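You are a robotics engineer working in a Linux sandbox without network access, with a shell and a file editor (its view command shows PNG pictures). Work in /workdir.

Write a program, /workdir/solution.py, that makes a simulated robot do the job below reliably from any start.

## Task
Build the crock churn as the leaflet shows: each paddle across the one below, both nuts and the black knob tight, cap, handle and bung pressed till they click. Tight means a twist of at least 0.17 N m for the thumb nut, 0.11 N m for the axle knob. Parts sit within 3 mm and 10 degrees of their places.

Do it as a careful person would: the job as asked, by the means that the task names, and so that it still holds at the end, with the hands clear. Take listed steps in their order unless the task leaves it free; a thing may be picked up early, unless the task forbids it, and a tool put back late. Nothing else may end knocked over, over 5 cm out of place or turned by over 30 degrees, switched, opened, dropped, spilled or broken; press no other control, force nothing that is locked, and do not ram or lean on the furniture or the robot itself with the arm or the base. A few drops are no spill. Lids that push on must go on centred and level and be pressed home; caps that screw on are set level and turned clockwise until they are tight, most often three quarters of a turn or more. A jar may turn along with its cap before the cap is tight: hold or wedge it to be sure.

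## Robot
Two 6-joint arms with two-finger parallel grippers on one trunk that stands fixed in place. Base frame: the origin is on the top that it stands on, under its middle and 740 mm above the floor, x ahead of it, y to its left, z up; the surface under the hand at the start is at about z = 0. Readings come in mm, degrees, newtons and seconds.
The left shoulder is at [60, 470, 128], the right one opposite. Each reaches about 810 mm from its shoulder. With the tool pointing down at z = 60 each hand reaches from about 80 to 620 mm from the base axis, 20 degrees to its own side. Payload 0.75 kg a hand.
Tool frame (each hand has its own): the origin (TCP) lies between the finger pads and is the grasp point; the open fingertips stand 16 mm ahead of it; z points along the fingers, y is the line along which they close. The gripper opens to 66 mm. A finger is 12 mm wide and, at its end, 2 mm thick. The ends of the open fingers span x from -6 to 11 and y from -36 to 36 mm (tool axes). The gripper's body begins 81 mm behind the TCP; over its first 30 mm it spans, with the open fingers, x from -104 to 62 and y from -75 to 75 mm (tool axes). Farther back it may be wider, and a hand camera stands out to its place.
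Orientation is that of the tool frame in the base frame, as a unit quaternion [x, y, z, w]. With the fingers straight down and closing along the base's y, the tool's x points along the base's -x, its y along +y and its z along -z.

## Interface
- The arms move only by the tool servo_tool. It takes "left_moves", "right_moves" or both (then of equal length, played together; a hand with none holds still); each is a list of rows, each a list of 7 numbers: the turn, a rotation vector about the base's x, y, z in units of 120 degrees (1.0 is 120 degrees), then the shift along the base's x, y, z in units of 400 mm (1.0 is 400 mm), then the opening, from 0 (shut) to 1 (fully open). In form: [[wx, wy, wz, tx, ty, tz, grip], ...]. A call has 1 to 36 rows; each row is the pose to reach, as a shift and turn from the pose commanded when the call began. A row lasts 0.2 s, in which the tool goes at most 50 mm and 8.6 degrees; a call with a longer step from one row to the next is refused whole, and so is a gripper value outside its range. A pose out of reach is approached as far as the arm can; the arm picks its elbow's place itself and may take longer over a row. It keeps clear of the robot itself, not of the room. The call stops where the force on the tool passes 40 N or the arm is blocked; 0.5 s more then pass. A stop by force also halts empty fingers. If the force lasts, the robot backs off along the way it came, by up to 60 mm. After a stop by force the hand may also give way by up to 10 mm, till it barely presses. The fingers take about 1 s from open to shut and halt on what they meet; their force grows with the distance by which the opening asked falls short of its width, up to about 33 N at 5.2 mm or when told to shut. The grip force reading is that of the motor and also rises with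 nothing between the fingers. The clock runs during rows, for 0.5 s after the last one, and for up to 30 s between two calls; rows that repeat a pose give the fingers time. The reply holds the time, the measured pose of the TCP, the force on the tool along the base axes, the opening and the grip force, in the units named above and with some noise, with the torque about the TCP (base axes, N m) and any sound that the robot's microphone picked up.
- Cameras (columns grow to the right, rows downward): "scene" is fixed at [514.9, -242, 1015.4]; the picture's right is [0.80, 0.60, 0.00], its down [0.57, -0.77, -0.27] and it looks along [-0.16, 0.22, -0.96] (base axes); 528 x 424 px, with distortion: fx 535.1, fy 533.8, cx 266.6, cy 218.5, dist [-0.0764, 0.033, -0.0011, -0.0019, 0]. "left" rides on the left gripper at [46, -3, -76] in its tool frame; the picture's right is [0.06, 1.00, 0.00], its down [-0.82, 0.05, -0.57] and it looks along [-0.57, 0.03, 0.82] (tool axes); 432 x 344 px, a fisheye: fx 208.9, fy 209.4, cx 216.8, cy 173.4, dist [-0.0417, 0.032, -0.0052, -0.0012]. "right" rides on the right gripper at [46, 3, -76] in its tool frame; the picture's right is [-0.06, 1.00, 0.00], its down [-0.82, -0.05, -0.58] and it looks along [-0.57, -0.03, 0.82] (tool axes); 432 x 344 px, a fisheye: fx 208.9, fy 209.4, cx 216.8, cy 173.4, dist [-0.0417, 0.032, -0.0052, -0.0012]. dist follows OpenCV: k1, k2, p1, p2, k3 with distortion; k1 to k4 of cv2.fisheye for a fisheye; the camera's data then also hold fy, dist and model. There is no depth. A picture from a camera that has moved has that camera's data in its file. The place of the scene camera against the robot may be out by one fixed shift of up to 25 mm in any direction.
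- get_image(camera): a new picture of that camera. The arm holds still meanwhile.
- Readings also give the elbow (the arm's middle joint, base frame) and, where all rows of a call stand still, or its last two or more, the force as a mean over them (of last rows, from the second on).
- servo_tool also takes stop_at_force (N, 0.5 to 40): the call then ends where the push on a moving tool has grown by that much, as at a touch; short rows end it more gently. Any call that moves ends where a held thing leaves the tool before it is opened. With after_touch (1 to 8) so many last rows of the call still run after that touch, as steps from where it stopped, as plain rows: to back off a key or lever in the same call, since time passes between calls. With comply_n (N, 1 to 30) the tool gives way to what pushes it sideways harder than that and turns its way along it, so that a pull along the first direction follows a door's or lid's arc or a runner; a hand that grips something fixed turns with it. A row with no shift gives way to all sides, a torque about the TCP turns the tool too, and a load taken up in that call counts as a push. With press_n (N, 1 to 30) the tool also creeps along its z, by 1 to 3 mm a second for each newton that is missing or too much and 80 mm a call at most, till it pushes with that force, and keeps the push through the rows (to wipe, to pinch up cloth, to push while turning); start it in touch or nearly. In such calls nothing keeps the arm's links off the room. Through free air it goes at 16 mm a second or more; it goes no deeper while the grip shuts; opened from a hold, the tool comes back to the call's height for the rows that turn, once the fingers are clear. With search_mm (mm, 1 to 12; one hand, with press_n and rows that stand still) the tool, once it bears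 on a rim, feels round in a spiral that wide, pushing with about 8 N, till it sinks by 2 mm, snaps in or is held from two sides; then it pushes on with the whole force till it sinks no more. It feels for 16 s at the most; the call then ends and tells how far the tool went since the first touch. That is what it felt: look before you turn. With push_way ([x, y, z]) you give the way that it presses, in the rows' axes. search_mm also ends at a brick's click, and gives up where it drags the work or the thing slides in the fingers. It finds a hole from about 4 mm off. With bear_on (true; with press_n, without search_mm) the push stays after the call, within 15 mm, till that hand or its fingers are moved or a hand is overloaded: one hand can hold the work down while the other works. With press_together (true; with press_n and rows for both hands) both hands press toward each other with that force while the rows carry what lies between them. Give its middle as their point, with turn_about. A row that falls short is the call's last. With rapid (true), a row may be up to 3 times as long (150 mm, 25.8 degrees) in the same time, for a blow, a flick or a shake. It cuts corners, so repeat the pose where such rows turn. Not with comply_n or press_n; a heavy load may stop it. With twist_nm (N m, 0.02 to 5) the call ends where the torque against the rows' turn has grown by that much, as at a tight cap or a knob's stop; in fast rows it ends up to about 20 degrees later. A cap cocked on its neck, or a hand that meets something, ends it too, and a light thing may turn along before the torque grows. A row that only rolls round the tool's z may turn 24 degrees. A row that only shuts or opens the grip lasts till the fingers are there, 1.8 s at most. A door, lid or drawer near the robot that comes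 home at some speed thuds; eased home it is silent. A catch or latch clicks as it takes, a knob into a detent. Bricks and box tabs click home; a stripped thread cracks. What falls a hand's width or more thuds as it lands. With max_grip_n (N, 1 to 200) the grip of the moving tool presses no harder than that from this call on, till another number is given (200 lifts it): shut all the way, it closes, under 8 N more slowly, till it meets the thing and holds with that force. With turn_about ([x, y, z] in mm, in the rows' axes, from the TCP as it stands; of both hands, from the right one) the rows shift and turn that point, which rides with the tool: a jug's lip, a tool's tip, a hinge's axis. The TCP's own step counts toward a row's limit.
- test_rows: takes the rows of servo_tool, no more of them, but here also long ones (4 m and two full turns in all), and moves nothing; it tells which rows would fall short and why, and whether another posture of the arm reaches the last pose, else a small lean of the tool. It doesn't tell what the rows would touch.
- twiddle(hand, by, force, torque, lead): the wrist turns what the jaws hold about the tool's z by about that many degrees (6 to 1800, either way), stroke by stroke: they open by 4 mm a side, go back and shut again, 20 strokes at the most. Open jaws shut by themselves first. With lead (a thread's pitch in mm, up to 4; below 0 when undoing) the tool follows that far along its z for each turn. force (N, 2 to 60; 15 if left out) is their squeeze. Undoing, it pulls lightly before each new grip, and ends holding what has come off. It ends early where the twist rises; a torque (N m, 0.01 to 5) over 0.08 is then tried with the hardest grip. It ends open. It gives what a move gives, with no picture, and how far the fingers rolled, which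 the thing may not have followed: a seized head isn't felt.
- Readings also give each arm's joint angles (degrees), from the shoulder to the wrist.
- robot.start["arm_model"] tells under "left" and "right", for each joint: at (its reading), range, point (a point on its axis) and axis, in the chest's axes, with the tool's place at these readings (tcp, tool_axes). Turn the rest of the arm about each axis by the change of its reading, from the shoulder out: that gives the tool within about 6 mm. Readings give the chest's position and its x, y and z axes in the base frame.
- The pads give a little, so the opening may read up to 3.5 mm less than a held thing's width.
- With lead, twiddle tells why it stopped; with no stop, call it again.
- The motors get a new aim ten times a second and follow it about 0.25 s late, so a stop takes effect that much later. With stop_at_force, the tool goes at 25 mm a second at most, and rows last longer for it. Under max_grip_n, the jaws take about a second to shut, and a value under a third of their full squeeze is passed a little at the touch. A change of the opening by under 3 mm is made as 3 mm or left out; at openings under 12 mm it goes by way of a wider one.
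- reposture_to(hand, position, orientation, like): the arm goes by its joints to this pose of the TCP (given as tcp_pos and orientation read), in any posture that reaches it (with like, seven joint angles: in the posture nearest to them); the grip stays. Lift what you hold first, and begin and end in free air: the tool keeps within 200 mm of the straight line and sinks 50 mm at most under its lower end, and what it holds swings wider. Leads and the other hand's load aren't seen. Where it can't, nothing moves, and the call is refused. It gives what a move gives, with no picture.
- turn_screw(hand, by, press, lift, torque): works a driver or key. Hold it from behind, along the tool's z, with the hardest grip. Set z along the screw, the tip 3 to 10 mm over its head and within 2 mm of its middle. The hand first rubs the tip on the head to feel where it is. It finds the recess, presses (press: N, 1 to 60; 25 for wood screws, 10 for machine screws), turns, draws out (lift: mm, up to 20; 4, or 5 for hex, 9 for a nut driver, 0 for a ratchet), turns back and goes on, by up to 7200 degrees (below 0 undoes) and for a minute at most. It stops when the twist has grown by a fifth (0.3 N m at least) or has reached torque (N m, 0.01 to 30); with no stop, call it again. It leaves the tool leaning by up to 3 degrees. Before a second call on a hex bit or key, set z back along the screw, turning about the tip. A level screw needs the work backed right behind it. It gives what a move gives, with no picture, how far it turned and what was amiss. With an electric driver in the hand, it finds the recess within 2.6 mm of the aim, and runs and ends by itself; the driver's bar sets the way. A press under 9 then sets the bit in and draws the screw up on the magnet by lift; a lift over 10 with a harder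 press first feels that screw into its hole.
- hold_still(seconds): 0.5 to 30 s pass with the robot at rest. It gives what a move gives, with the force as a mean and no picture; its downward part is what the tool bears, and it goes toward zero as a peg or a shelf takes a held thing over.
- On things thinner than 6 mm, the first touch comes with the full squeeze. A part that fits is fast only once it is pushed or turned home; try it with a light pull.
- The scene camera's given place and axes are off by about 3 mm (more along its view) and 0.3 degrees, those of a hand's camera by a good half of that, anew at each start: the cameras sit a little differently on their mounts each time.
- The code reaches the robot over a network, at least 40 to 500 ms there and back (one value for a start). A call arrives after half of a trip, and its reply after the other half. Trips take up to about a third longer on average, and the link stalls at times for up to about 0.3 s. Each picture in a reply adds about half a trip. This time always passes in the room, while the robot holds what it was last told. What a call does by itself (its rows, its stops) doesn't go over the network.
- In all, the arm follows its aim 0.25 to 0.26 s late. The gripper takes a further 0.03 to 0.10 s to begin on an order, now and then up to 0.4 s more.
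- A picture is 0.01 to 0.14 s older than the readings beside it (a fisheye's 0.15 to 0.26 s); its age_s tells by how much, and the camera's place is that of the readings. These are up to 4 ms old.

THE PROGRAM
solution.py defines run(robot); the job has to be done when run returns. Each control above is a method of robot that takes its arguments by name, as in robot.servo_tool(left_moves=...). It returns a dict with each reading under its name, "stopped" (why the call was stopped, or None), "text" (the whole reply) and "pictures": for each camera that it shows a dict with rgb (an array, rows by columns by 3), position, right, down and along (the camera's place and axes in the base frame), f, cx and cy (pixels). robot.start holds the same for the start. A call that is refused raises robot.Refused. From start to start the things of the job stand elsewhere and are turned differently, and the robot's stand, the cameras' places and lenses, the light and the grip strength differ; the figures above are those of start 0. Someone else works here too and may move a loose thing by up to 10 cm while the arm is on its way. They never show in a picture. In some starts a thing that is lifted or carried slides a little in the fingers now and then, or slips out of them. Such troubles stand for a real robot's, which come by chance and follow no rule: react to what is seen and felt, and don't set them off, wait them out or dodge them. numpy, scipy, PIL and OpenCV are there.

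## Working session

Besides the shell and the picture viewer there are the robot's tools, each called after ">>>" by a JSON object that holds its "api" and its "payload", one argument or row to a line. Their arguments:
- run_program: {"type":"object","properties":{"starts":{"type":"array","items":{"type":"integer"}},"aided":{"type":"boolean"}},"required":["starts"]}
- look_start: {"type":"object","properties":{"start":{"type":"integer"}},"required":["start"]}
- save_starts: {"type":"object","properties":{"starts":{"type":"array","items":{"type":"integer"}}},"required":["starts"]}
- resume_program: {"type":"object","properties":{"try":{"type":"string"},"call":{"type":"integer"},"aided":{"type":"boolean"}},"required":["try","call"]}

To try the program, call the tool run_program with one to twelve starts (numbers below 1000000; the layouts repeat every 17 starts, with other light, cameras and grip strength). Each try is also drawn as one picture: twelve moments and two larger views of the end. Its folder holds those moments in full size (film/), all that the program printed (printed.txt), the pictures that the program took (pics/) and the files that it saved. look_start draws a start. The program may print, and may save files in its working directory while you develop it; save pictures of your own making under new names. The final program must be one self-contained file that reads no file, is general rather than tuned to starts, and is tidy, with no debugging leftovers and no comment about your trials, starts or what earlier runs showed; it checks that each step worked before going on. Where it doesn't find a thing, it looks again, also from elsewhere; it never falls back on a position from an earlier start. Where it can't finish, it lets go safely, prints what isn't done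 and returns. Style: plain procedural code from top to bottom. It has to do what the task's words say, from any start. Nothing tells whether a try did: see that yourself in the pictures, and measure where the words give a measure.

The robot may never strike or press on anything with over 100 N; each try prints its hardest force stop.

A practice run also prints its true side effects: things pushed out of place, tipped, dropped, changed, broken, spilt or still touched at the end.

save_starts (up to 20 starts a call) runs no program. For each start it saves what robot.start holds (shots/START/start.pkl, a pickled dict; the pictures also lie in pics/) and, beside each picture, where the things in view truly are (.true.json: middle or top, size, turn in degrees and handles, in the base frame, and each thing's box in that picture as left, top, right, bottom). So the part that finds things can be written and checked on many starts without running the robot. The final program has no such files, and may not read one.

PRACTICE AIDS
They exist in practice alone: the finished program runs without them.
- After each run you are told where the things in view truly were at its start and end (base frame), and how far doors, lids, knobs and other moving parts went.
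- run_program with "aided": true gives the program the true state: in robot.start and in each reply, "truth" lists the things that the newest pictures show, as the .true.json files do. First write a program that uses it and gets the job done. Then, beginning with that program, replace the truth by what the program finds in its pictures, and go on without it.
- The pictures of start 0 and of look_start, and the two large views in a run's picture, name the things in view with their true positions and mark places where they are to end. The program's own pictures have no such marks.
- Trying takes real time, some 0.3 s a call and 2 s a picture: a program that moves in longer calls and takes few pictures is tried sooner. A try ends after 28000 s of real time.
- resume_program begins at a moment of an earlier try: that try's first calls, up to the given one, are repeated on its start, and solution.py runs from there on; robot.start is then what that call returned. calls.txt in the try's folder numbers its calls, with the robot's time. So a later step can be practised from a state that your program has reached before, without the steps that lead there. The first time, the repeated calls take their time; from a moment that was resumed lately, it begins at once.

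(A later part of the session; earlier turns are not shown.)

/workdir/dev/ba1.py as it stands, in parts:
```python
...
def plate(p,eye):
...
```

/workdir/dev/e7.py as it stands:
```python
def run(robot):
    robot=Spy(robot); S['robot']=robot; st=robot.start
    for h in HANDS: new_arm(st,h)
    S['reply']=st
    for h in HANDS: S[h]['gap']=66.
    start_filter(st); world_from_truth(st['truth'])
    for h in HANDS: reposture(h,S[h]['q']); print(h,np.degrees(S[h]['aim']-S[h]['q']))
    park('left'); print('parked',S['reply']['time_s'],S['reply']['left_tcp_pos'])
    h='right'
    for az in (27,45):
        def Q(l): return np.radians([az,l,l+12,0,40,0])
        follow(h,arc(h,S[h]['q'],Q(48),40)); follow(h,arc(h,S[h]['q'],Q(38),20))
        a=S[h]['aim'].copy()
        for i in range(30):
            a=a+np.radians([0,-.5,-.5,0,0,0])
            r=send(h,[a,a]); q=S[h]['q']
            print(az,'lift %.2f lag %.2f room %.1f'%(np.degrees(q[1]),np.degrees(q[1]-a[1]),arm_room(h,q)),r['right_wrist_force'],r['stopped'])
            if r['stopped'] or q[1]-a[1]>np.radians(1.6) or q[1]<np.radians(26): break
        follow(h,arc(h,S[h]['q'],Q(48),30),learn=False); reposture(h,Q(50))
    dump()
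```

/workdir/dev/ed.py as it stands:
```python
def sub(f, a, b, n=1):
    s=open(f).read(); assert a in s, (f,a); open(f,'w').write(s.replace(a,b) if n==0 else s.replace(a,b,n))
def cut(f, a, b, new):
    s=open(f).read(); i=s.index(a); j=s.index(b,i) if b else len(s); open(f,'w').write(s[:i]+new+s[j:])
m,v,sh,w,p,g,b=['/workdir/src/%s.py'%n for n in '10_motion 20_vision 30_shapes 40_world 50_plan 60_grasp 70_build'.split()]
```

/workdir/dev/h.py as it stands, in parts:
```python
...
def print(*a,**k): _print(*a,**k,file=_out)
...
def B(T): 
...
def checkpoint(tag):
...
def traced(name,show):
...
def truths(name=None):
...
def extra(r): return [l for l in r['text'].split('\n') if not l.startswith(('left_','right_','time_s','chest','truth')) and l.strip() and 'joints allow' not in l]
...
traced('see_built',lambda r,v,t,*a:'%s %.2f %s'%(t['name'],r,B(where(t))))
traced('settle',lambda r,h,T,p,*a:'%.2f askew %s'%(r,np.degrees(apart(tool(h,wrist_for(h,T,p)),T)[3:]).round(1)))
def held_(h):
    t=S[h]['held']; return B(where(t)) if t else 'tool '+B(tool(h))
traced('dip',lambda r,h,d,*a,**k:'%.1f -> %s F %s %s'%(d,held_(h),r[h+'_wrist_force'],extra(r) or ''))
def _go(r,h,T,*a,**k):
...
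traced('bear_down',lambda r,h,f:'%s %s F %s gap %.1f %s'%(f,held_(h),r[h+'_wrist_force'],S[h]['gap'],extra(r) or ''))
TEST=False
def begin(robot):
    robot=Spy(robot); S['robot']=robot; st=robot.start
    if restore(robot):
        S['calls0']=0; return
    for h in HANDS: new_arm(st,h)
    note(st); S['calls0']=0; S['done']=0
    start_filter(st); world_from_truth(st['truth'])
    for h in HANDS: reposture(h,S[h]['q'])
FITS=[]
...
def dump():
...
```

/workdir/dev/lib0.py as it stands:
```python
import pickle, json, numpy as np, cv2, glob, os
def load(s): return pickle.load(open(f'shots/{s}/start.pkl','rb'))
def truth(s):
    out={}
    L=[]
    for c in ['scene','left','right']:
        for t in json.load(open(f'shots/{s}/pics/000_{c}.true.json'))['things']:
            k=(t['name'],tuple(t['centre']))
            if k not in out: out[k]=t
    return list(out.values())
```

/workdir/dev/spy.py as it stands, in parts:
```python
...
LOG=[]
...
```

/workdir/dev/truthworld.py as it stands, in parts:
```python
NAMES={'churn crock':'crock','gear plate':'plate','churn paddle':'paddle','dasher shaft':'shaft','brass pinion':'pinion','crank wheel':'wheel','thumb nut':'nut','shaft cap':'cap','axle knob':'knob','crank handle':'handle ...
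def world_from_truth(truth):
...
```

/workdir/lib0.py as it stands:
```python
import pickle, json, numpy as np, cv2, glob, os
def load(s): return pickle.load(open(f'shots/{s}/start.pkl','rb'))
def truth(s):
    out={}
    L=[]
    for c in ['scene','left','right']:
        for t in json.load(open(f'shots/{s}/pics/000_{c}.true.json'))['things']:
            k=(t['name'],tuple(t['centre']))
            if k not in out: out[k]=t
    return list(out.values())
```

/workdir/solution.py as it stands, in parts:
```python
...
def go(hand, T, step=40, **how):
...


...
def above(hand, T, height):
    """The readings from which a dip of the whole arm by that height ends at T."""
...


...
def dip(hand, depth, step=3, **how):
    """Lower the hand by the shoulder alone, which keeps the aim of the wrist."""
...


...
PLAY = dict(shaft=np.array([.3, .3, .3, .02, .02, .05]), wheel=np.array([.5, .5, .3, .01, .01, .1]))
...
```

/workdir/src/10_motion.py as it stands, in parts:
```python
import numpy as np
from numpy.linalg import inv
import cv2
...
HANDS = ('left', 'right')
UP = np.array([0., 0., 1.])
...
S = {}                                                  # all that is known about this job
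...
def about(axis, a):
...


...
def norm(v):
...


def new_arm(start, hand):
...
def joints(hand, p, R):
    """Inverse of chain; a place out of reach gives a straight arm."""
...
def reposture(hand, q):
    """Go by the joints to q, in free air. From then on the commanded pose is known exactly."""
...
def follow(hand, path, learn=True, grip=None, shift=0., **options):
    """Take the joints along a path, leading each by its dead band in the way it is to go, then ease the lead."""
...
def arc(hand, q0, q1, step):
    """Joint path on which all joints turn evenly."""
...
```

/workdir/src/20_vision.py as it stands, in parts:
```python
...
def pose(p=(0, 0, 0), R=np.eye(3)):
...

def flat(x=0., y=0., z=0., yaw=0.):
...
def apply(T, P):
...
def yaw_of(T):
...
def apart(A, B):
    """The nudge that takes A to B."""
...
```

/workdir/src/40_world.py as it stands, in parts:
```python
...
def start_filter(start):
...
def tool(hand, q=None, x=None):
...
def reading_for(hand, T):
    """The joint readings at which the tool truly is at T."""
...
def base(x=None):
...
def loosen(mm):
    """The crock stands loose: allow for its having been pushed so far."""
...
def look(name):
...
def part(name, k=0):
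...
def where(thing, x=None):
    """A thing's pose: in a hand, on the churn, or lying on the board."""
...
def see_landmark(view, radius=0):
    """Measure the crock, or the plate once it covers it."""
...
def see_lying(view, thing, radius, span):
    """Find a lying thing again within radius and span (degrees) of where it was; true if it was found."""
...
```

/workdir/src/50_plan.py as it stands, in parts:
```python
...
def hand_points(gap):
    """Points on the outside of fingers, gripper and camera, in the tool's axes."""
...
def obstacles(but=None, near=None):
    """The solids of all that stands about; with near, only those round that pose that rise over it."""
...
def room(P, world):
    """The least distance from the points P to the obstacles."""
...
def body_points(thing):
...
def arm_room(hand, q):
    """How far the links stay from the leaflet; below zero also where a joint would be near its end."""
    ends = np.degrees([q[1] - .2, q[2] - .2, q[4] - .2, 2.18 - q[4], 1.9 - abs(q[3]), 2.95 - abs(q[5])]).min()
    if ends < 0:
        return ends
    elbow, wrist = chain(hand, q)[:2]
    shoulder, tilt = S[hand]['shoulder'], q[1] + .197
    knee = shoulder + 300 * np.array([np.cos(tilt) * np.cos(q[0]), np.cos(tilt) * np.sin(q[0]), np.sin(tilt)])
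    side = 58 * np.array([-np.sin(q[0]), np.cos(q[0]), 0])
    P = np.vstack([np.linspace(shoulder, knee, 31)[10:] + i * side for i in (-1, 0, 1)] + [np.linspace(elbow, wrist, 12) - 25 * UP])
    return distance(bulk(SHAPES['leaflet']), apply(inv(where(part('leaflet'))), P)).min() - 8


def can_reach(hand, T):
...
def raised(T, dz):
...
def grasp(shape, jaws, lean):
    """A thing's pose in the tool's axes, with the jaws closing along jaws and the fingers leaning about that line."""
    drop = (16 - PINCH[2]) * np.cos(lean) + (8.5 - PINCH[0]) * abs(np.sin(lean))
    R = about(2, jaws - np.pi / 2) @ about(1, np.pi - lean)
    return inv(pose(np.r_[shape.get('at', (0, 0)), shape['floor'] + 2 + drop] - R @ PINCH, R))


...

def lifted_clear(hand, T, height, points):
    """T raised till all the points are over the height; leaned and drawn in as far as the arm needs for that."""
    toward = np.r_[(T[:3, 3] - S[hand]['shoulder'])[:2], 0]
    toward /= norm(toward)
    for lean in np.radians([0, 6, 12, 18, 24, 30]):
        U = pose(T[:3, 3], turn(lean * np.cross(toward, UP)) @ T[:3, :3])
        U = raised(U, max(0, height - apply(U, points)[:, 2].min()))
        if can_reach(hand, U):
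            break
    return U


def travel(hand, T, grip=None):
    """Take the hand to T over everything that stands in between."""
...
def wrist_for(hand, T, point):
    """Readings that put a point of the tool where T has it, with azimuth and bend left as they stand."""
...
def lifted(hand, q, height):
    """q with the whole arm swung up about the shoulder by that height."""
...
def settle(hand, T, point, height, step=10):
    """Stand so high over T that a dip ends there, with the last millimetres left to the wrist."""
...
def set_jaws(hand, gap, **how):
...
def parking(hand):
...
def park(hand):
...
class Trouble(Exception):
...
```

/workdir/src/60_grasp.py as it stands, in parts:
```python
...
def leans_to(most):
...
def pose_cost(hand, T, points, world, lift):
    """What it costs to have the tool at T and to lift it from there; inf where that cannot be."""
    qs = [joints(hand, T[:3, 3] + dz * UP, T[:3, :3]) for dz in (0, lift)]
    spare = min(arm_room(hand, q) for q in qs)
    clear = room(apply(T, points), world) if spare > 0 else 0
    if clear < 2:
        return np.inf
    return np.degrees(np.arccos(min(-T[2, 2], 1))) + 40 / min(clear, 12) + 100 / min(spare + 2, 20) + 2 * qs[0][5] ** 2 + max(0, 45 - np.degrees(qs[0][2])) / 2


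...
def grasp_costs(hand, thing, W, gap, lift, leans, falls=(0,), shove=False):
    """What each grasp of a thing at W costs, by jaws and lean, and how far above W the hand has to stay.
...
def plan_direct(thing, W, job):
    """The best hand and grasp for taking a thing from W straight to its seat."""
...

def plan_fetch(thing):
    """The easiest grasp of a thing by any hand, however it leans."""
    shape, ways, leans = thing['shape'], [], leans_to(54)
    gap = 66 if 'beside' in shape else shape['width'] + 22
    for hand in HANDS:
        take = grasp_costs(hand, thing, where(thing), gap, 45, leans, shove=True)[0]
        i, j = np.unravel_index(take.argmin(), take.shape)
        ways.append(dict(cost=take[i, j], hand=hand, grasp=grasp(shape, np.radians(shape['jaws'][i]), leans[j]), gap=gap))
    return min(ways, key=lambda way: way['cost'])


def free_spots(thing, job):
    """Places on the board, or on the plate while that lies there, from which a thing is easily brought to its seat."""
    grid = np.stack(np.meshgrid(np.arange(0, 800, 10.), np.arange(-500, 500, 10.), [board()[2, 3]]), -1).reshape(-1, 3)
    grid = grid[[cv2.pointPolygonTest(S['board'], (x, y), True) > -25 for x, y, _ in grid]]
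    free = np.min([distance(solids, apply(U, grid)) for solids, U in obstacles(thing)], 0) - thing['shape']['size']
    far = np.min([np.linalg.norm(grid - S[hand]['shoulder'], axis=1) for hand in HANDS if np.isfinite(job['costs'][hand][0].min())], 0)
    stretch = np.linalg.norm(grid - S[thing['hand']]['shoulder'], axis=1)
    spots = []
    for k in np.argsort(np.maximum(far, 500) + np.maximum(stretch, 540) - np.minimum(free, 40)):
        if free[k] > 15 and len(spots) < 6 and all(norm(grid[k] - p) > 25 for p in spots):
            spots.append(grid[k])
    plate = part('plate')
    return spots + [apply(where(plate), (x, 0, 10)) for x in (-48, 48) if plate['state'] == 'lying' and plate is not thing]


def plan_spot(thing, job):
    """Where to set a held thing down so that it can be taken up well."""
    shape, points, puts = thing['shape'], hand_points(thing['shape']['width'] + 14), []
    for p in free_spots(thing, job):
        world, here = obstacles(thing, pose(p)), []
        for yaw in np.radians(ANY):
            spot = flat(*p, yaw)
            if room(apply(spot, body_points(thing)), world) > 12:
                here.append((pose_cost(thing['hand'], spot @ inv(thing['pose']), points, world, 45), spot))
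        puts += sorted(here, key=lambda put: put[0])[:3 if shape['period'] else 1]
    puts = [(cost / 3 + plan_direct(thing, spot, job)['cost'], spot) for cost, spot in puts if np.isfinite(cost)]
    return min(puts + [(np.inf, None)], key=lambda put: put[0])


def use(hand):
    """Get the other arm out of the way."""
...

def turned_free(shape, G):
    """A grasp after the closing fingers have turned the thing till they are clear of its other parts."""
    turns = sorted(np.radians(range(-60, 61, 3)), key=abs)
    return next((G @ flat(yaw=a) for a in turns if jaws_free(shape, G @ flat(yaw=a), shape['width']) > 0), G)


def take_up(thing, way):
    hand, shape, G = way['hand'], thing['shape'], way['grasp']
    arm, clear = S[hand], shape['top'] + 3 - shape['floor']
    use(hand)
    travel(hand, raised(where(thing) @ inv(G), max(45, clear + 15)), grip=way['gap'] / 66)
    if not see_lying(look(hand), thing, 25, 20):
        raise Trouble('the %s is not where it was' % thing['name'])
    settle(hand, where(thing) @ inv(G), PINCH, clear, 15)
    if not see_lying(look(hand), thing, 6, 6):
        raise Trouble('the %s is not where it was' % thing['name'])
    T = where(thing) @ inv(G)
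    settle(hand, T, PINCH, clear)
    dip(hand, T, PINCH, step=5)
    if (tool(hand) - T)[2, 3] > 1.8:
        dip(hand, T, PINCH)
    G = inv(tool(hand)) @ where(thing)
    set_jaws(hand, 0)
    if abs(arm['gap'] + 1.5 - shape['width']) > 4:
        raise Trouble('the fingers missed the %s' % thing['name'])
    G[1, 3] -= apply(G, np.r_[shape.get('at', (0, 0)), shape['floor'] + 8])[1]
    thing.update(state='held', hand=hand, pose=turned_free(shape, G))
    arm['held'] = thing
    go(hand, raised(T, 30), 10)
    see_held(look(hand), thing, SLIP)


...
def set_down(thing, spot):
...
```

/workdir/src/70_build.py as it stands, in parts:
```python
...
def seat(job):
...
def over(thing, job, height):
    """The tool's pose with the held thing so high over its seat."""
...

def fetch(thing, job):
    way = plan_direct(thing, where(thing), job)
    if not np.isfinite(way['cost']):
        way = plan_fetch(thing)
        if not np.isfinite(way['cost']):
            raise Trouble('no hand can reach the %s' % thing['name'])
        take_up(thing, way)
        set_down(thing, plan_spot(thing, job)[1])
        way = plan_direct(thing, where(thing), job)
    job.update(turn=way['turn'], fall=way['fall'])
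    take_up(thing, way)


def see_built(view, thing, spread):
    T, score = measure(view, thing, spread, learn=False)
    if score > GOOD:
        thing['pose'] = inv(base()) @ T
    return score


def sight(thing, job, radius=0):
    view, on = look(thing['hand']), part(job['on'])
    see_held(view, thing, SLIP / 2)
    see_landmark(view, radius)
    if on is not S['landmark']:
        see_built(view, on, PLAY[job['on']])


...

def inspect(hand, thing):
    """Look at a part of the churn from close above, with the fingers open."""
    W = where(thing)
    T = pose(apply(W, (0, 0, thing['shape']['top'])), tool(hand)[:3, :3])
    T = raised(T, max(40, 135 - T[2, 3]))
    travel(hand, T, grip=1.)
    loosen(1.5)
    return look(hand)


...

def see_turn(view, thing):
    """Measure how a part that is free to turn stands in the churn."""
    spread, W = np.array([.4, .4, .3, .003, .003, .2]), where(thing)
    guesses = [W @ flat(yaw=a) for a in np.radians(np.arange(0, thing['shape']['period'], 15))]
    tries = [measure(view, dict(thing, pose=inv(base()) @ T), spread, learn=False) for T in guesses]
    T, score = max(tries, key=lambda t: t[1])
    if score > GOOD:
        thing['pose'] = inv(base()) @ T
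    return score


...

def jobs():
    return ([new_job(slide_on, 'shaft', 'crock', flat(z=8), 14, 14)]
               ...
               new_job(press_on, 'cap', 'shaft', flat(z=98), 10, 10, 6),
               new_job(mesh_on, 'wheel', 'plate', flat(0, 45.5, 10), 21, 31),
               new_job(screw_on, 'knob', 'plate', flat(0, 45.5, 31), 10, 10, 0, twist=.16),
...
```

```bash
cd /workdir; cat > /tmp/x.py <<'EOF'
exec(open('/workdir/dev/ed.py').read())
sub(m,"import numpy as np\n","from itertools import product\n\nimport numpy as np\n")
sub(p,"P)).min() - 8","P)).min() - 9")
sub(p,"def lifted_clear",'''def heading(hand, P):
    return np.arctan2(*(P - S[hand]['shoulder'])[1::-1])


def pointing(toward, lean):
    """The tool's axes with the fingers down and leaning out that way, its camera on the near side."""
    return about(2, toward) @ about(1, np.pi - lean)


def lifted_clear''')
sub(g,"R = about(2, jaws - np.pi / 2) @ about(1, np.pi - lean)","R = pointing(jaws - np.pi / 2, lean)") if 0 else 0
sub(p,"    R = about(2, jaws - np.pi / 2) @ about(1, np.pi - lean)\n","    R = pointing(jaws - np.pi / 2, lean)\n")
sub(g,"100 / min(spare + 2, 20)","200 / min(spare + 3, 20)")
sub(g,"def turned_free",'''def look_at(P, hands=HANDS, least=150):
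    """Take a picture of the place P with a hand's camera, from as near as is safe."""
    ways, world, points = [], obstacles(), hand_points(66)
    for hand, swing, lean, rise in product(hands, np.radians(range(-90, 91, 30)), np.radians([0, 15, 30]), (0, 30, 60, 100)):
        R = pointing(heading(hand, P) + swing, lean)
        sight, eye = R @ (-.34, 0, .94), R @ S[hand]['mount'][:3, 3]
        T = pose(P - eye + sight * (max(least, P[2] + 50) + rise + eye[2] - P[2]) / sight[2], R)
        if can_reach(hand, T) and room(apply(T, points), world) > 15:
            far = np.abs(reading_for(hand, T) - S[hand]['q']).max()
            ways.append((pose_cost(hand, T, points, world, 0) + rise / 3 + 5 * far, hand, T))
    if not ways:
        raise Trouble('no hand can look there')
    _, hand, T = min(ways, key=lambda way: way[0])
    use(hand)
    travel(hand, T, grip=1.)
    return look(hand)


def turned_free''')
s=open(g).read()+'''

def pull_nearer(thing):
    """Set the shut fingertips on a thing that is too far off to grip, and draw it toward the arm."""
    W, world, corner, ways = where(thing), obstacles(thing), np.array([8.5, 0, 16]), []
    for hand, swing, lean in product(HANDS, np.radians([-12, 0, 12]), np.radians(range(24, 55, 6))):
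        G = inv(pose(thing['shape']['top'] * UP, pointing(heading(hand, W[:3, 3]) + swing - yaw_of(W), lean)) @ pose(-corner))
        ways.append((pose_cost(hand, raised(W @ inv(G), -4), hand_points(0), world, 40), hand, G))
    cost, hand, G = min(ways, key=lambda way: way[0])
    if not np.isfinite(cost) or thing['shape']['top'] > 25:
        raise Trouble('no hand can reach the %s' % thing['name'])
    use(hand)
    travel(hand, raised(W @ inv(G), 45), grip=0.)
    find_again(thing, hand, 25, 20)
    T = where(thing) @ inv(G)
    settle(hand, T, corner, 10)
    dip(hand, T, corner, -7, free=False)
    pulls = [flat(*about(2, heading(hand, W[:3, 3]) + a)[:, 0] * -45) for a in np.radians([0, 25, -25, 50, -50])]
    pull = max(pulls, key=lambda pull: min(room(apply(pull @ W, body_points(thing)), world), 15))
    go(hand, pull @ raised(T, -7), 4, learn=False)
    go(hand, pull @ raised(T, 45), 12, learn=False)
    thing['pose'] = pull @ thing['pose']
    find_again(thing, hand, 55, 90)
'''
open(g,'w').write(s)
sub(g,"def take_up",'''def find_again(thing, hand, radius, span):
    if not see_lying(look(hand), thing, radius, span):
        raise Trouble('the %s is not where it was' % thing['name'])


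def take_up''')
sub(g,"""    if not see_lying(look(hand), thing, 25, 20):
        raise Trouble('the %s is not where it was' % thing['name'])
""","    find_again(thing, hand, 25, 20)\n")
sub(g,"""    if not see_lying(look(hand), thing, 6, 6):
        raise Trouble('the %s is not where it was' % thing['name'])
""","    find_again(thing, hand, 6, 6)\n")
sub(g,"    return min(puts + [(np.inf, None)], key=lambda put: put[0])","    return min(puts + [(np.inf, None)], key=lambda put: put[0])")
cut(b,"def fetch","def see_built",'''def fetch(thing, job):
    """Get the thing into a hand that can put it in; by way of a better spot where need be."""
    for _ in range(5):
        way = plan_direct(thing, where(thing), job)
        if np.isfinite(way['cost']):
            job.update(turn=way['turn'], fall=way['fall'])
            return take_up(thing, way)
        way, was = plan_fetch(thing), where(thing)
        if np.isfinite(way['cost']):
            take_up(thing, way)
            cost, spot = plan_spot(thing, job)
            set_down(thing, spot if np.isfinite(cost) else was)
        else:
            pull_nearer(thing)
    raise Trouble('no hand can bring the %s to its place' % thing['name'])


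''')
cut(b,"def inspect","def see_turn",'''def inspect(thing, hand):
    """Look at a part of the churn from close above."""
    view = look_at(apply(where(thing), thing['shape']['top'] * UP), [hand])
    loosen(1.5)
    see_landmark(view, 8)
    return view


def cover(plate):
    """From now on the plate stands for the churn; find the studs and the shaft against it."""
    shaft = part('shaft')
    shaft['pose'] = flat(z=shaft['pose'][2, 3], yaw=yaw_of(shaft['pose']))
    S['landmark'] = plate
    view = inspect(shaft, plate['hand'])
    see_built(view, part('crock'), 2 * PLAY['crock'])
    see_turn(view, shaft)


''')
s=open(b).read()
i=s.index("def see_built"); j=s.index("def sight")
open(b,'w').write(s)
open('/workdir/src/65_survey.py','w').write('''

# ---------------------------------------------------------------- finding everything

def unfold():
    """From the start, with nothing known yet: raise the hands and swing them out to the sides."""
    for hand in HANDS:
        reposture(hand, S[hand]['q'])
        high = lifted(hand, S[hand]['q'], 340 - tool(hand)[2, 3])
        follow(hand, arc(hand, S[hand]['q'], high, 40) + arc(hand, high, reading_for(hand, parking(hand)), 40))
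''')
EOF
python /tmp/x.py
cat > dev/plans.py <<'EOF'
exec(open('dev/env.py').read()); exec(open('dev/truthworld.py').read())
import lib0
def show(w,W): 
    if not np.isfinite(w['cost']): return 'NONE'
    T=inv(base())@W@inv(w['grasp']); U=W@inv(w['grasp']); q=joints(w['hand'],U[:3,3],U[:3,:3])
    return '%s c%.0f l%.0f x%.0f r%.0f b%.0f'%(w['hand'][0].upper(),w['cost'],np.degrees(np.arcsin(-T[2,0])),np.degrees(yaw_of(T)),arm_room(w['hand'],q),np.degrees(q[2]))
for s in map(int,sys.argv[1:]):
    st=lib0.load(s)
    for h in HANDS: new_arm(st,h)
    start_filter(st); world_from_truth(lib0.truth(s))
    out=[]
    for job in jobs():
        c=[t for t in S['things'] if t['name']==job['name'] and t['state']=='lying']
        th=min(c,key=lambda t:norm((where(t)-seat(job))[:2,3])); txt=''
        for _ in range(4):
            way=plan_direct(th,where(th),job)
            if np.isfinite(way['cost']): break
            r=plan_fetch(th)
            if np.isfinite(r['cost']):
                txt+='via(%s)'%show(r,where(th))
                th.update(state='held',hand=r['hand'],pose=turned_free(th['shape'],r['grasp']))
                cost,spot=plan_spot(th,job)
                if spot is None: txt+='NOSPOT'; break
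                th.update(state='lying',pose=flat(z=-10)@spot)
            else:
                txt+='PULL '; h=min(HANDS,key=lambda h:norm(where(th)[:3,3]-S[h]['shoulder'])); th['pose']=flat(*about(2,heading(h,where(th)[:3,3]))[:,0]*-45)@th['pose']
        out.append('%s %s %s'%(job['name'],txt,show(way,where(th))))
        th.update(state='built',pose=inv(base())@seat(job))
    print('start',s,'; '.join(out))
EOF
python dev/plans.py 0 1 4 6 13 16
```

```text
start 0 shaft  L c30 l0 x90 r81 b82; paddle  R c48 l0 x-165 r355 b105; paddle  R c44 l0 x165 r432 b108; paddle  R c34 l0 x-165 r384 b130; paddle  R c37 l0 x165 r457 b133; plate  R c34 l0 x-135 r281 b109; nut via(L c39 l24 x90 r16 b57) L c30 l0 x89 r45 b71; nut via(L c45 l24 x105 r10 b56) L c30 l0 x89 r47 b71; pinion  L c47 l0 x126 r7 b50; cap  L c42 l6 x90 r18 b58; wheel  L c30 l0 x90 r56 b79; knob via(L c48 l30 x105 r13 b61) L c30 l0 x104 r63 b84; handle via(L c51 l36 x105 r18 b62) L c30 l0 x104 r52 b73; bung  L c63 l6 x105 r4 b50
start 1 shaft  R c30 l0 x90 r40 b61; paddle via(R c31 l12 x60 r12 b57) R c48 l0 x60 r59 b79; paddle via(R c57 l36 x60 r12 b62) R c39 l0 x60 r39 b70; paddle via(R c42 l24 x60 r13 b62) R c33 l0 x60 r59 b79; paddle PULL via(R c48 l30 x60 r15 b65) R c31 l0 x45 r39 b70; plate  R c33 l0 x45 r29 b64; nut via(L c15 l0 x-0 r431 b90) R c31 l0 x165 r20 b63; nut  L c30 l0 x-15 r433 b105; pinion via(L c21 l0 x18 r344 b86) R c32 l0 x66 r20 b63; cap via(L c15 l0 x-15 r345 b101) R c31 l0 x150 r20 b63; wheel  R c70 l18 x105 r13 b57; knob via(L c15 l0 x-15 r439 b118) R c31 l0 x120 r15 b60; handle via(L c15 l0 x-15 r461 b128) R c30 l0 x120 r20 b58; bung via(L c15 l0 x-30 r363 b119) R c35 l0 x120 r17 b59
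start 4 shaft  R c30 l0 x90 r30 b61; paddle via(R c34 l18 x60 r19 b64) R c48 l0 x60 r53 b78; paddle via(L c71 l48 x-0 r413 b29)via(L c16 l0 x-15 r370 b67)via(L c16 l0 x-15 r370 b67)via(L c16 l0 x-15 r370 b67) NONE; paddle via(R c47 l30 x60 r15 b69) R c33 l0 x45 r53 b78; paddle PULL via(R c55 l30 x60 r8 b65) R c31 l0 x45 r31 b70; plate  R c36 l0 x45 r22 b64; nut via(L c15 l0 x-0 r416 b90) R c34 l0 x165 r12 b63; nut  L c30 l0 x-15 r413 b105; pinion via(L c21 l0 x18 r329 b86) R c36 l0 x66 r12 b63; cap via(L c15 l0 x-15 r326 b101) R c34 l0 x150 r12 b63; wheel  L c73 l18 x-45 r284 b117; knob via(L c15 l0 x-15 r419 b118) R c38 l0 x120 r8 b60; handle via(L c15 l0 x-15 r441 b128) R c33 l0 x120 r12 b58; bung via(L c15 l0 x-30 r345 b119) R c43 l0 x120 r10 b59
start 6 shaft  R c30 l0 x90 r33 b61; paddle via(R c34 l18 x60 r21 b64) R c48 l0 x60 r55 b79; paddle via(R c61 l36 x60 r8 b62) R c39 l0 x60 r34 b70; paddle via(R c46 l30 x60 r18 b70) R c33 l0 x45 r55 b79; paddle PULL via(R c51 l30 x60 r10 b65) R c31 l0 x45 r34 b70; plate  R c34 l0 x45 r25 b64; nut via(L c15 l0 x-0 r423 b90) R c32 l0 x165 r15 b63; nut  L c30 l0 x-15 r421 b105; pinion via(L c21 l0 x18 r336 b86) R c34 l0 x66 r15 b63; cap via(L c15 l0 x-15 r333 b101) R c32 l0 x150 r15 b63; wheel  L c73 l18 x-45 r287 b117; knob via(L c15 l0 x-15 r425 b118) R c34 l0 x120 r11 b60; handle via(L c15 l0 x-15 r447 b128) R c31 l0 x120 r15 b58; bung via(L c15 l0 x-30 r350 b119) R c38 l0 x120 r13 b59
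start 13 shaft  R c30 l0 x90 r38 b61; paddle via(R c34 l18 x60 r22 b62) R c48 l0 x59 r57 b77; paddle via(R c60 l36 x60 r9 b60) R c39 l0 x59 r35 b68; paddle via(R c46 l30 x60 r18 b67) R c34 l0 x29 r35 b68; paddle PULL via(R c51 l30 x60 r10 b62) R c30 l0 x59 r35 b68; plate  R c33 l0 x45 r25 b61; nut via(L c15 l0 x-15 r417 b91) R c31 l0 x164 r19 b63; nut  L c30 l0 x-15 r414 b105; pinion via(L c21 l0 x18 r329 b86) R c32 l0 x65 r19 b63; cap via(L c15 l0 x-15 r325 b101) R c31 l0 x149 r19 b63; wheel  R c68 l18 x105 r15 b58; knob via(L c15 l0 x-15 r417 b119) R c31 l0 x119 r15 b60; handle via(L c15 l0 x-15 r441 b128) R c30 l0 x119 r20 b58; bung via(L c15 l0 x-30 r343 b119) R c36 l0 x119 r17 b59
start 16 shaft  R c30 l0 x90 r37 b61; paddle via(R c33 l12 x60 r10 b57) R c48 l0 x60 r57 b79; paddle via(R c59 l36 x60 r10 b62) R c39 l0 x60 r36 b70; paddle via(R c45 l24 x60 r11 b63) R c33 l0 x60 r57 b79; paddle PULL via(R c49 l30 x60 r12 b65) R c31 l0 x45 r36 b70; plate  R c33 l0 x45 r27 b64; nut via(L c15 l0 x-0 r430 b90) R c31 l0 x165 r17 b63; nut  L c30 l0 x-15 r430 b105; pinion via(L c21 l0 x18 r343 b86) R c32 l0 x66 r17 b63; cap via(L c15 l0 x-15 r343 b101) R c31 l0 x150 r17 b63; wheel  R c72 l18 x105 r10 b57; knob via(L c15 l0 x-15 r437 b118) R c32 l0 x120 r13 b60; handle via(L c15 l0 x-15 r461 b128) R c30 l0 x120 r17 b58; bung via(L c15 l0 x-30 r363 b119) R c36 l0 x120 r15 b59
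```

```bash
cd /workdir; cat > /tmp/x.py <<'EOF'
exec(open('/workdir/dev/ed.py').read())
cut(g,"def plan_fetch","def free_spots",'''def detour(hand, job):
    """What it costs that a hand will have to leave a thing to the other."""
    return 0 if np.isfinite(job['costs'][hand][0].min()) else 25


def plan_fetch(thing, job):
    """The easiest grasp of a thing by any hand, however it leans."""
    shape, ways, leans = thing['shape'], [], leans_to(54)
    gap = 66 if 'beside' in shape else shape['width'] + 22
    for hand in HANDS:
        take = grasp_costs(hand, thing, where(thing), gap, 45, leans, shove=True)[0] + detour(hand, job)
        i, j = np.unravel_index(take.argmin(), take.shape)
        ways.append(dict(cost=take[i, j], hand=hand, grasp=grasp(shape, np.radians(shape['jaws'][i]), leans[j]), gap=gap))
    return min(ways, key=lambda way: way['cost'])


''')
sub(g,"if np.isfinite(job['costs'][hand][0].min())], 0)","if not detour(hand, job)], 0)")
sub(g,"def pull_nearer(thing):","def pull_nearer(thing, job):")
sub(g,"hand_points(0), world, 40), hand, G))","hand_points(0), world, 40) + detour(hand, job), hand, G))")
sub(b,"way, was = plan_fetch(thing), where(thing)\n        if np.isfinite(way['cost']):","way, was = plan_fetch(thing, job), where(thing)\n        if way['cost'] < (70 if thing['name'] == 'paddle' else np.inf):")
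sub(b,"pull_nearer(thing)","pull_nearer(thing, job)")
sub(b,"flat(0, 45.5, 10), 21, 31)","flat(0, 45.5, 10), 21, 31, 6)")
sub('/workdir/dev/plans.py',"r=plan_fetch(th)\n            if np.isfinite(r['cost']):","r=plan_fetch(th,job)\n            if r['cost']<(70 if th['name']=='paddle' else 999):")
sub('/workdir/dev/plans.py',"h=min(HANDS,key=lambda h:norm(where(th)[:3,3]-S[h]['shoulder']))","h='right'")
EOF
python /tmp/x.py; python dev/plans.py 4 6 16 9 | cut -c1-900
```

```text
start 4 shaft  R c30 l0 x90 r30 b61; paddle via(R c34 l18 x60 r19 b64) R c48 l0 x60 r53 b78; paddle PULL via(R c40 l24 x60 r18 b65) R c39 l0 x60 r31 b70; paddle via(R c47 l30 x60 r15 b69) R c33 l0 x45 r53 b78; paddle PULL via(R c55 l30 x60 r8 b65) R c31 l0 x45 r31 b70; plate  R c36 l0 x45 r22 b64; nut via(L c40 l0 x-0 r416 b90) R c34 l0 x165 r12 b63; nut  L c30 l0 x-15 r413 b105; pinion via(L c46 l0 x18 r329 b86) R c36 l0 x66 r12 b63; cap via(L c40 l0 x-15 r326 b101) R c34 l0 x150 r12 b63; wheel via(R c39 l24 x120 r17 b66) R c43 l6 x120 r15 b64; knob via(L c40 l0 x-15 r419 b118) R c38 l0 x120 r8 b60; handle via(L c40 l0 x-15 r441 b128) R c33 l0 x120 r12 b58; bung via(L c40 l0 x-30 r345 b119) R c43 l0 x120 r10 b59
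start 6 shaft  R c30 l0 x90 r33 b61; paddle via(R c34 l18 x60 r21 b64) R c48 l0 x60 r55 b79; paddle via(R c61 l36 x60 r8 b62) R c39 l0 x60 r34 b70; paddle via(R c46 l30 x60 r18 b70) R c33 l0 x45 r55 b79; paddle PULL via(R c51 l30 x60 r10 b65) R c31 l0 x45 r34 b70; plate  R c34 l0 x45 r25 b64; nut via(L c40 l0 x-0 r423 b90) R c32 l0 x165 r15 b63; nut  L c30 l0 x-15 r421 b105; pinion via(L c46 l0 x18 r336 b86) R c34 l0 x66 r15 b63; cap via(L c40 l0 x-15 r333 b101) R c32 l0 x150 r15 b63; wheel via(R c38 l18 x120 r11 b59) R c41 l0 x120 r6 b56; knob via(L c40 l0 x-15 r425 b118) R c34 l0 x120 r11 b60; handle via(L c40 l0 x-15 r447 b128) R c31 l0 x120 r15 b58; bung via(L c40 l0 x-30 r350 b119) R c38 l0 x120 r13 b59
start 16 shaft  R c30 l0 x90 r37 b61; paddle via(R c33 l12 x60 r10 b57) R c48 l0 x60 r57 b79; paddle via(R c59 l36 x60 r10 b62) R c39 l0 x60 r36 b70; paddle via(R c45 l24 x60 r11 b63) R c33 l0 x60 r57 b79; paddle PULL via(R c49 l30 x60 r12 b65) R c31 l0 x45 r36 b70; plate  R c33 l0 x45 r27 b64; nut via(L c40 l0 x-0 r430 b90) R c31 l0 x165 r17 b63; nut  L c30 l0 x-15 r430 b105; pinion via(L c46 l0 x18 r343 b86) R c32 l0 x66 r17 b63; cap via(L c40 l0 x-15 r343 b101) R c31 l0 x150 r17 b63; wheel via(R c36 l18 x120 r12 b59) R c37 l0 x120 r8 b56; knob via(L c40 l0 x-15 r437 b118) R c32 l0 x120 r13 b60; handle via(L c40 l0 x-15 r461 b128) R c30 l0 x120 r17 b58; bung via(L c40 l0 x-30 r363 b119) R c36 l0 x120 r15 b59
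start 9 shaft  R c30 l0 x90 r46 b62; paddle  R c101 l6 x30 r1 b48; paddle via(R c49 l30 x60 r13 b58) R c39 l0 x45 r48 b73; paddle via(R c37 l18 x60 r11 b58) R c33 l0 x60 r68 b81; paddle PULL via(R c42 l24 x60 r14 b60) R c30 l0 x60 r48 b73; plate  R c33 l0 x45 r39 b66; nut via(L c40 l0 x-15 r411 b90) R c30 l0 x150 r25 b64; nut  L c30 l0 x-15 r412 b105; pinion via(L c46 l0 x18 r323 b86) R c32 l0 x75 r25 b64; cap via(L c40 l0 x-15 r323 b101) R c30 l0 x120 r25 b64; wheel via(R c32 l12 x120 r10 b52) R c30 l0 x120 r22 b60; knob via(L c40 l0 x-15 r416 b119) R c30 l0 x135 r21 b61; handle via(L c40 l0 x-15 r440 b128) R c30 l0 x120 r34 b65; bung via(L c40 l0 x-30 r340 b119) R c35 l0 x135 r23 b60
```

```bash
cd /workdir; cat > /tmp/x.py <<'EOF'
exec(open('/workdir/dev/ed.py').read())
cut(b,"    for _ in range(5):\n        way = plan_direct","            take_up(thing, way)\n            cost",'''    for slack in (0, 10, 30, 60, np.inf):
        way = plan_direct(thing, where(thing), job)
        if way['cost'] < min(costs.min() for costs, _ in job['costs'].values()) + 50 + slack:
            job.update(turn=way['turn'], fall=way['fall'])
            return take_up(thing, way)
        way, was = plan_fetch(thing, job), where(thing)
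        if way['cost'] < (65 + slack if thing['shape']['top'] < 25 else np.inf):
''')
sub(g,"    if not np.isfinite(cost) or thing['shape']['top'] > 25:","    if not np.isfinite(cost) or thing['shape']['top'] >= 25:")
sub(b,"def jobs():",'''def check(thing, job):
    """Make sure that a part sits in its place."""
    if thing['name'] == 'plate':
        return cover(thing)
    score = see_built(inspect(thing, thing['hand']), thing, np.array([1, 1, 2.5, .01, .01, .1]))
    return score, apart(seat(job) @ flat(yaw=job['turn']), where(thing))


def jobs():''')
h='/workdir/dev/h.py'
cut(h,"traced('settle'","def held_","""traced('settle',lambda r,h,T,p,*a:'askew %s'%(np.degrees(apart(tool(h,wrist_for(h,T,p)),T)[3:]).round(1)))
""")
cut(h,"traced('dip'","def _go","""def _dip(r,h,T,p,height=0.,*a,**k):
    q=S[h]['q'].copy(); q[1]=wrist_for(h,T,p)[1]; e=T[:3,:3].T@(apply(tool(h,q),p)-apply(T,p))
    return 'h %.1f at %.1f err %.2f %.2f -> %s Fz %.0f %s'%(height,(apply(tool(h),p)-apply(T,p))[2],e[0],e[1],held_(h),r[h+'_wrist_force'][2],extra(r) or '')
traced('dip',_dip)
traced('touch',lambda r,t,j,dx,dy:'%s %s %s -> %.1f (entry %.1f)'%(t['name'],dx,dy,r,j['entry']))
traced('see_turn',lambda r,v,t:'%s %.2f %s TRUTH %s'%(t['name'],r,B(where(t)),truths(t['name'])))
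traced('check',lambda r,t,j:'%s %s TRUTH %s'%(t['name'],r and '%.2f %s %s'%(r[0],r[1][:3].round(1),np.degrees(r[1][3:]).round(1)),truths(t['name'])))
""")
sub(h,"    start_filter(st); world_from_truth(st['truth'])\n    for h in HANDS: reposture(h,S[h]['q'])","    start_filter(st); unfold(); look('scene'); world_from_truth(LOG[-1][2]['truth'])")
sub(h,"TEST=False\n","")
EOF
python /tmp/x.py
cat > dev/e14.py <<'EOF'
def refresh():
    for h in HANDS: park(h)
    look('scene'); T=LOG[-1][2]['truth']; c=[t for t in T if t['name']=='churn crock'][0]
    for name in set(t['name'] for t in S['things'] if t['state']=='lying'):
        mine=[t for t in S['things'] if t['name']==name and t['state']=='lying']
        true=[t for t in T if NAMES.get(t['name'])==name and norm(np.array(t['centre'][:2])-c['centre'][:2])>85]
        print('REFRESH',name,[(t['centre'],t['yaw'],t['tilt'],t['foot_top_z']) for t in true])
        for th,t in zip(mine,true):
            th['pose']=flat(*t['centre'][:2],t['foot_top_z'][0]-10,np.radians(t['yaw']))
            if t['tilt']>15 and not (name=='paddle' and t['tilt']>165): th['state']='fixed'
        for th in mine[len(true):]: th['state']='gone'
def run(robot):
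    begin(robot)
    if S['done']==0:
        for h in HANDS:
            see_landmark(look_at(apply(base(),(0,0,84)),[h]),25)
        see_landmark(look('scene'),30)
        for P in ((145,50),(175,-105),(300,-105),(270,30),(-240,-115),(-240,30))[:LOOKS]:
            try: look_at(apply(base(),(*P,10)))
            except Trouble: print('no look',P)
        checkpoint('survey')
    for n,job in enumerate(jobs()):
        if n<S['done'] or n>=LAST: continue
        for attempt in range(2):
            c=[t for t in S['things'] if t['name']==job['name'] and t['state']=='lying']
            if not c: print('NOTHING for',job['name']); break
            thing=min(c,key=lambda t:norm((where(t)-seat(job))[:2,3]))
            print('-----',n,job['name'])
            try:
                fetch(thing,job); job['how'](thing,job); check(thing,job); break
            except Exception:
                print(traceback.format_exc()); print('LAST',extra(S['reply']))
                try:
                    hand=min(HANDS,key=lambda h:tool(h)[2,3]); look(hand); print('TRUTH',truths(job['name']))
                    if thing['state']=='held':
                        if S[hand]['gap']>3 and norm((where(thing)-seat(job))[:2,3])<15:
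                            go(hand,over(thing,job,job['clear']+25),8); set_down(thing,plan_spot(thing,job)[1])
                        else: S[hand]['held']=None; thing['state']='lying'; thing['pose']=flat(600,600)
                    set_jaws(hand,max(S[hand]['gap'],thing['shape']['width']+10),max_grip_n=200); go(hand,raised(tool(hand),45),12); refresh()
                except Exception: print(traceback.format_exc()); dump(); return
                if thing['state']=='built': break
        if thing['state']!='built' and n in (0,5): break
        S['done']=n+1; checkpoint(job['name'])
    for h in HANDS: park(h)
    look('scene'); dump()
LOOKS=6; LAST=99
EOF
./mk e14; python dev/plans.py 9 | cut -c1-300
```

```text
start 9 shaft  R c30 l0 x90 r46 b62; paddle  R c101 l6 x30 r1 b48; paddle via(R c49 l30 x60 r13 b58) R c39 l0 x45 r48 b73; paddle via(R c37 l18 x60 r11 b58) R c33 l0 x60 r68 b81; paddle PULL via(R c42 l24 x60 r14 b60) R c30 l0 x60 r48 b73; plate  R c33 l0 x45 r39 b66; nut via(L c40 l0 x-15 r411 b90)
```

```bash
cd /workdir; sed -i 's/LAST=99/LAST=3/' dev/e14.py; ./mk e14
```

```text
(no output)
```

>>> {"api": "run_program", "payload": {
  "starts": [4],
  "aided": true
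}}

```text
start 4: the program ran to its end; ended at 245 s after 140 calls; force stops 0; side effects: none; picture: runs/020_start4/film.png
truly, at the start (base frame, mm): churn crock middle [322.0, -60.0, 62.0], turned 135.0 degrees; dasher shaft middle [184.0, 7.0, 64.0], turned 135.0 degrees; churn paddle middle [598.0, -216.0, 17.0], turned 135.0 degrees; churn paddle middle [509.0, -127.0, 17.0], turned 135.0 degrees; churn paddle middle [641.0, -172.0, 17.0], turned 135.0 degrees; churn paddle middle [553.0, -83.0, 17.0], turned 135.0 degrees; gear plate middle [470.0, -251.0, 42.0], turned 135.0 degrees; brass pinion middle [269.0, 92.0, 16.0], turned 135.0 degrees; crank wheel middle [110.0, 110.0, 21.0], turned 135.0 degrees; thumb nut middle [318.0, 141.0, 16.0], turned 135.0 degrees; thumb nut middle [274.0, 185.0, 16.0], turned 135.0 degrees; shaft cap middle [225.0, 136.0, 17.0], turned 135.0 degrees; axle knob middle [230.0, 230.0, 16.0], turned 135.0 degrees; crank handle middle [187.0, 272.0, 35.0], turned 135.0 degrees; cork bung middle [159.0, 202.0, 21.0], turned 135.0 degrees; crock churn leaflet middle [169.0, -238.0, 133.0], turned 131.0 degrees
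truly, at the end (base frame, mm): churn crock middle [322.0, -60.0, 62.0], turned 135.0 degrees; dasher shaft middle [322.0, -60.0, 72.0], turned 134.0 degrees; churn paddle middle [598.0, -216.0, 17.0], turned 135.0 degrees; churn paddle middle [322.0, -60.0, 44.0], turned 134.0 degrees; churn paddle middle [641.0, -172.0, 17.0], turned 135.0 degrees; churn paddle middle [322.0, -60.0, 57.0], turned -136.0 degrees; gear plate middle [470.0, -251.0, 42.0], turned 135.0 degrees; brass pinion middle [269.0, 92.0, 16.0], turned 135.0 degrees; crank wheel middle [110.0, 110.0, 21.0], turned 135.0 degrees; thumb nut middle [318.0, 141.0, 16.0], turned 135.0 degrees; thumb nut middle [274.0, 185.0, 16.0], turned 135.0 degrees; shaft cap middle [225.0, 136.0, 17.0], turned 135.0 degrees; axle knob middle [230.0, 230.0, 16.0], turned 135.0 degrees; crank handle middle [187.0, 272.0, 35.0], turned 135.0 degrees; cork bung middle [159.0, 202.0, 21.0], turned 135.0 degrees; crock churn leaflet middle [169.0, -238.0, 133.0], turned 131.0 degrees
```

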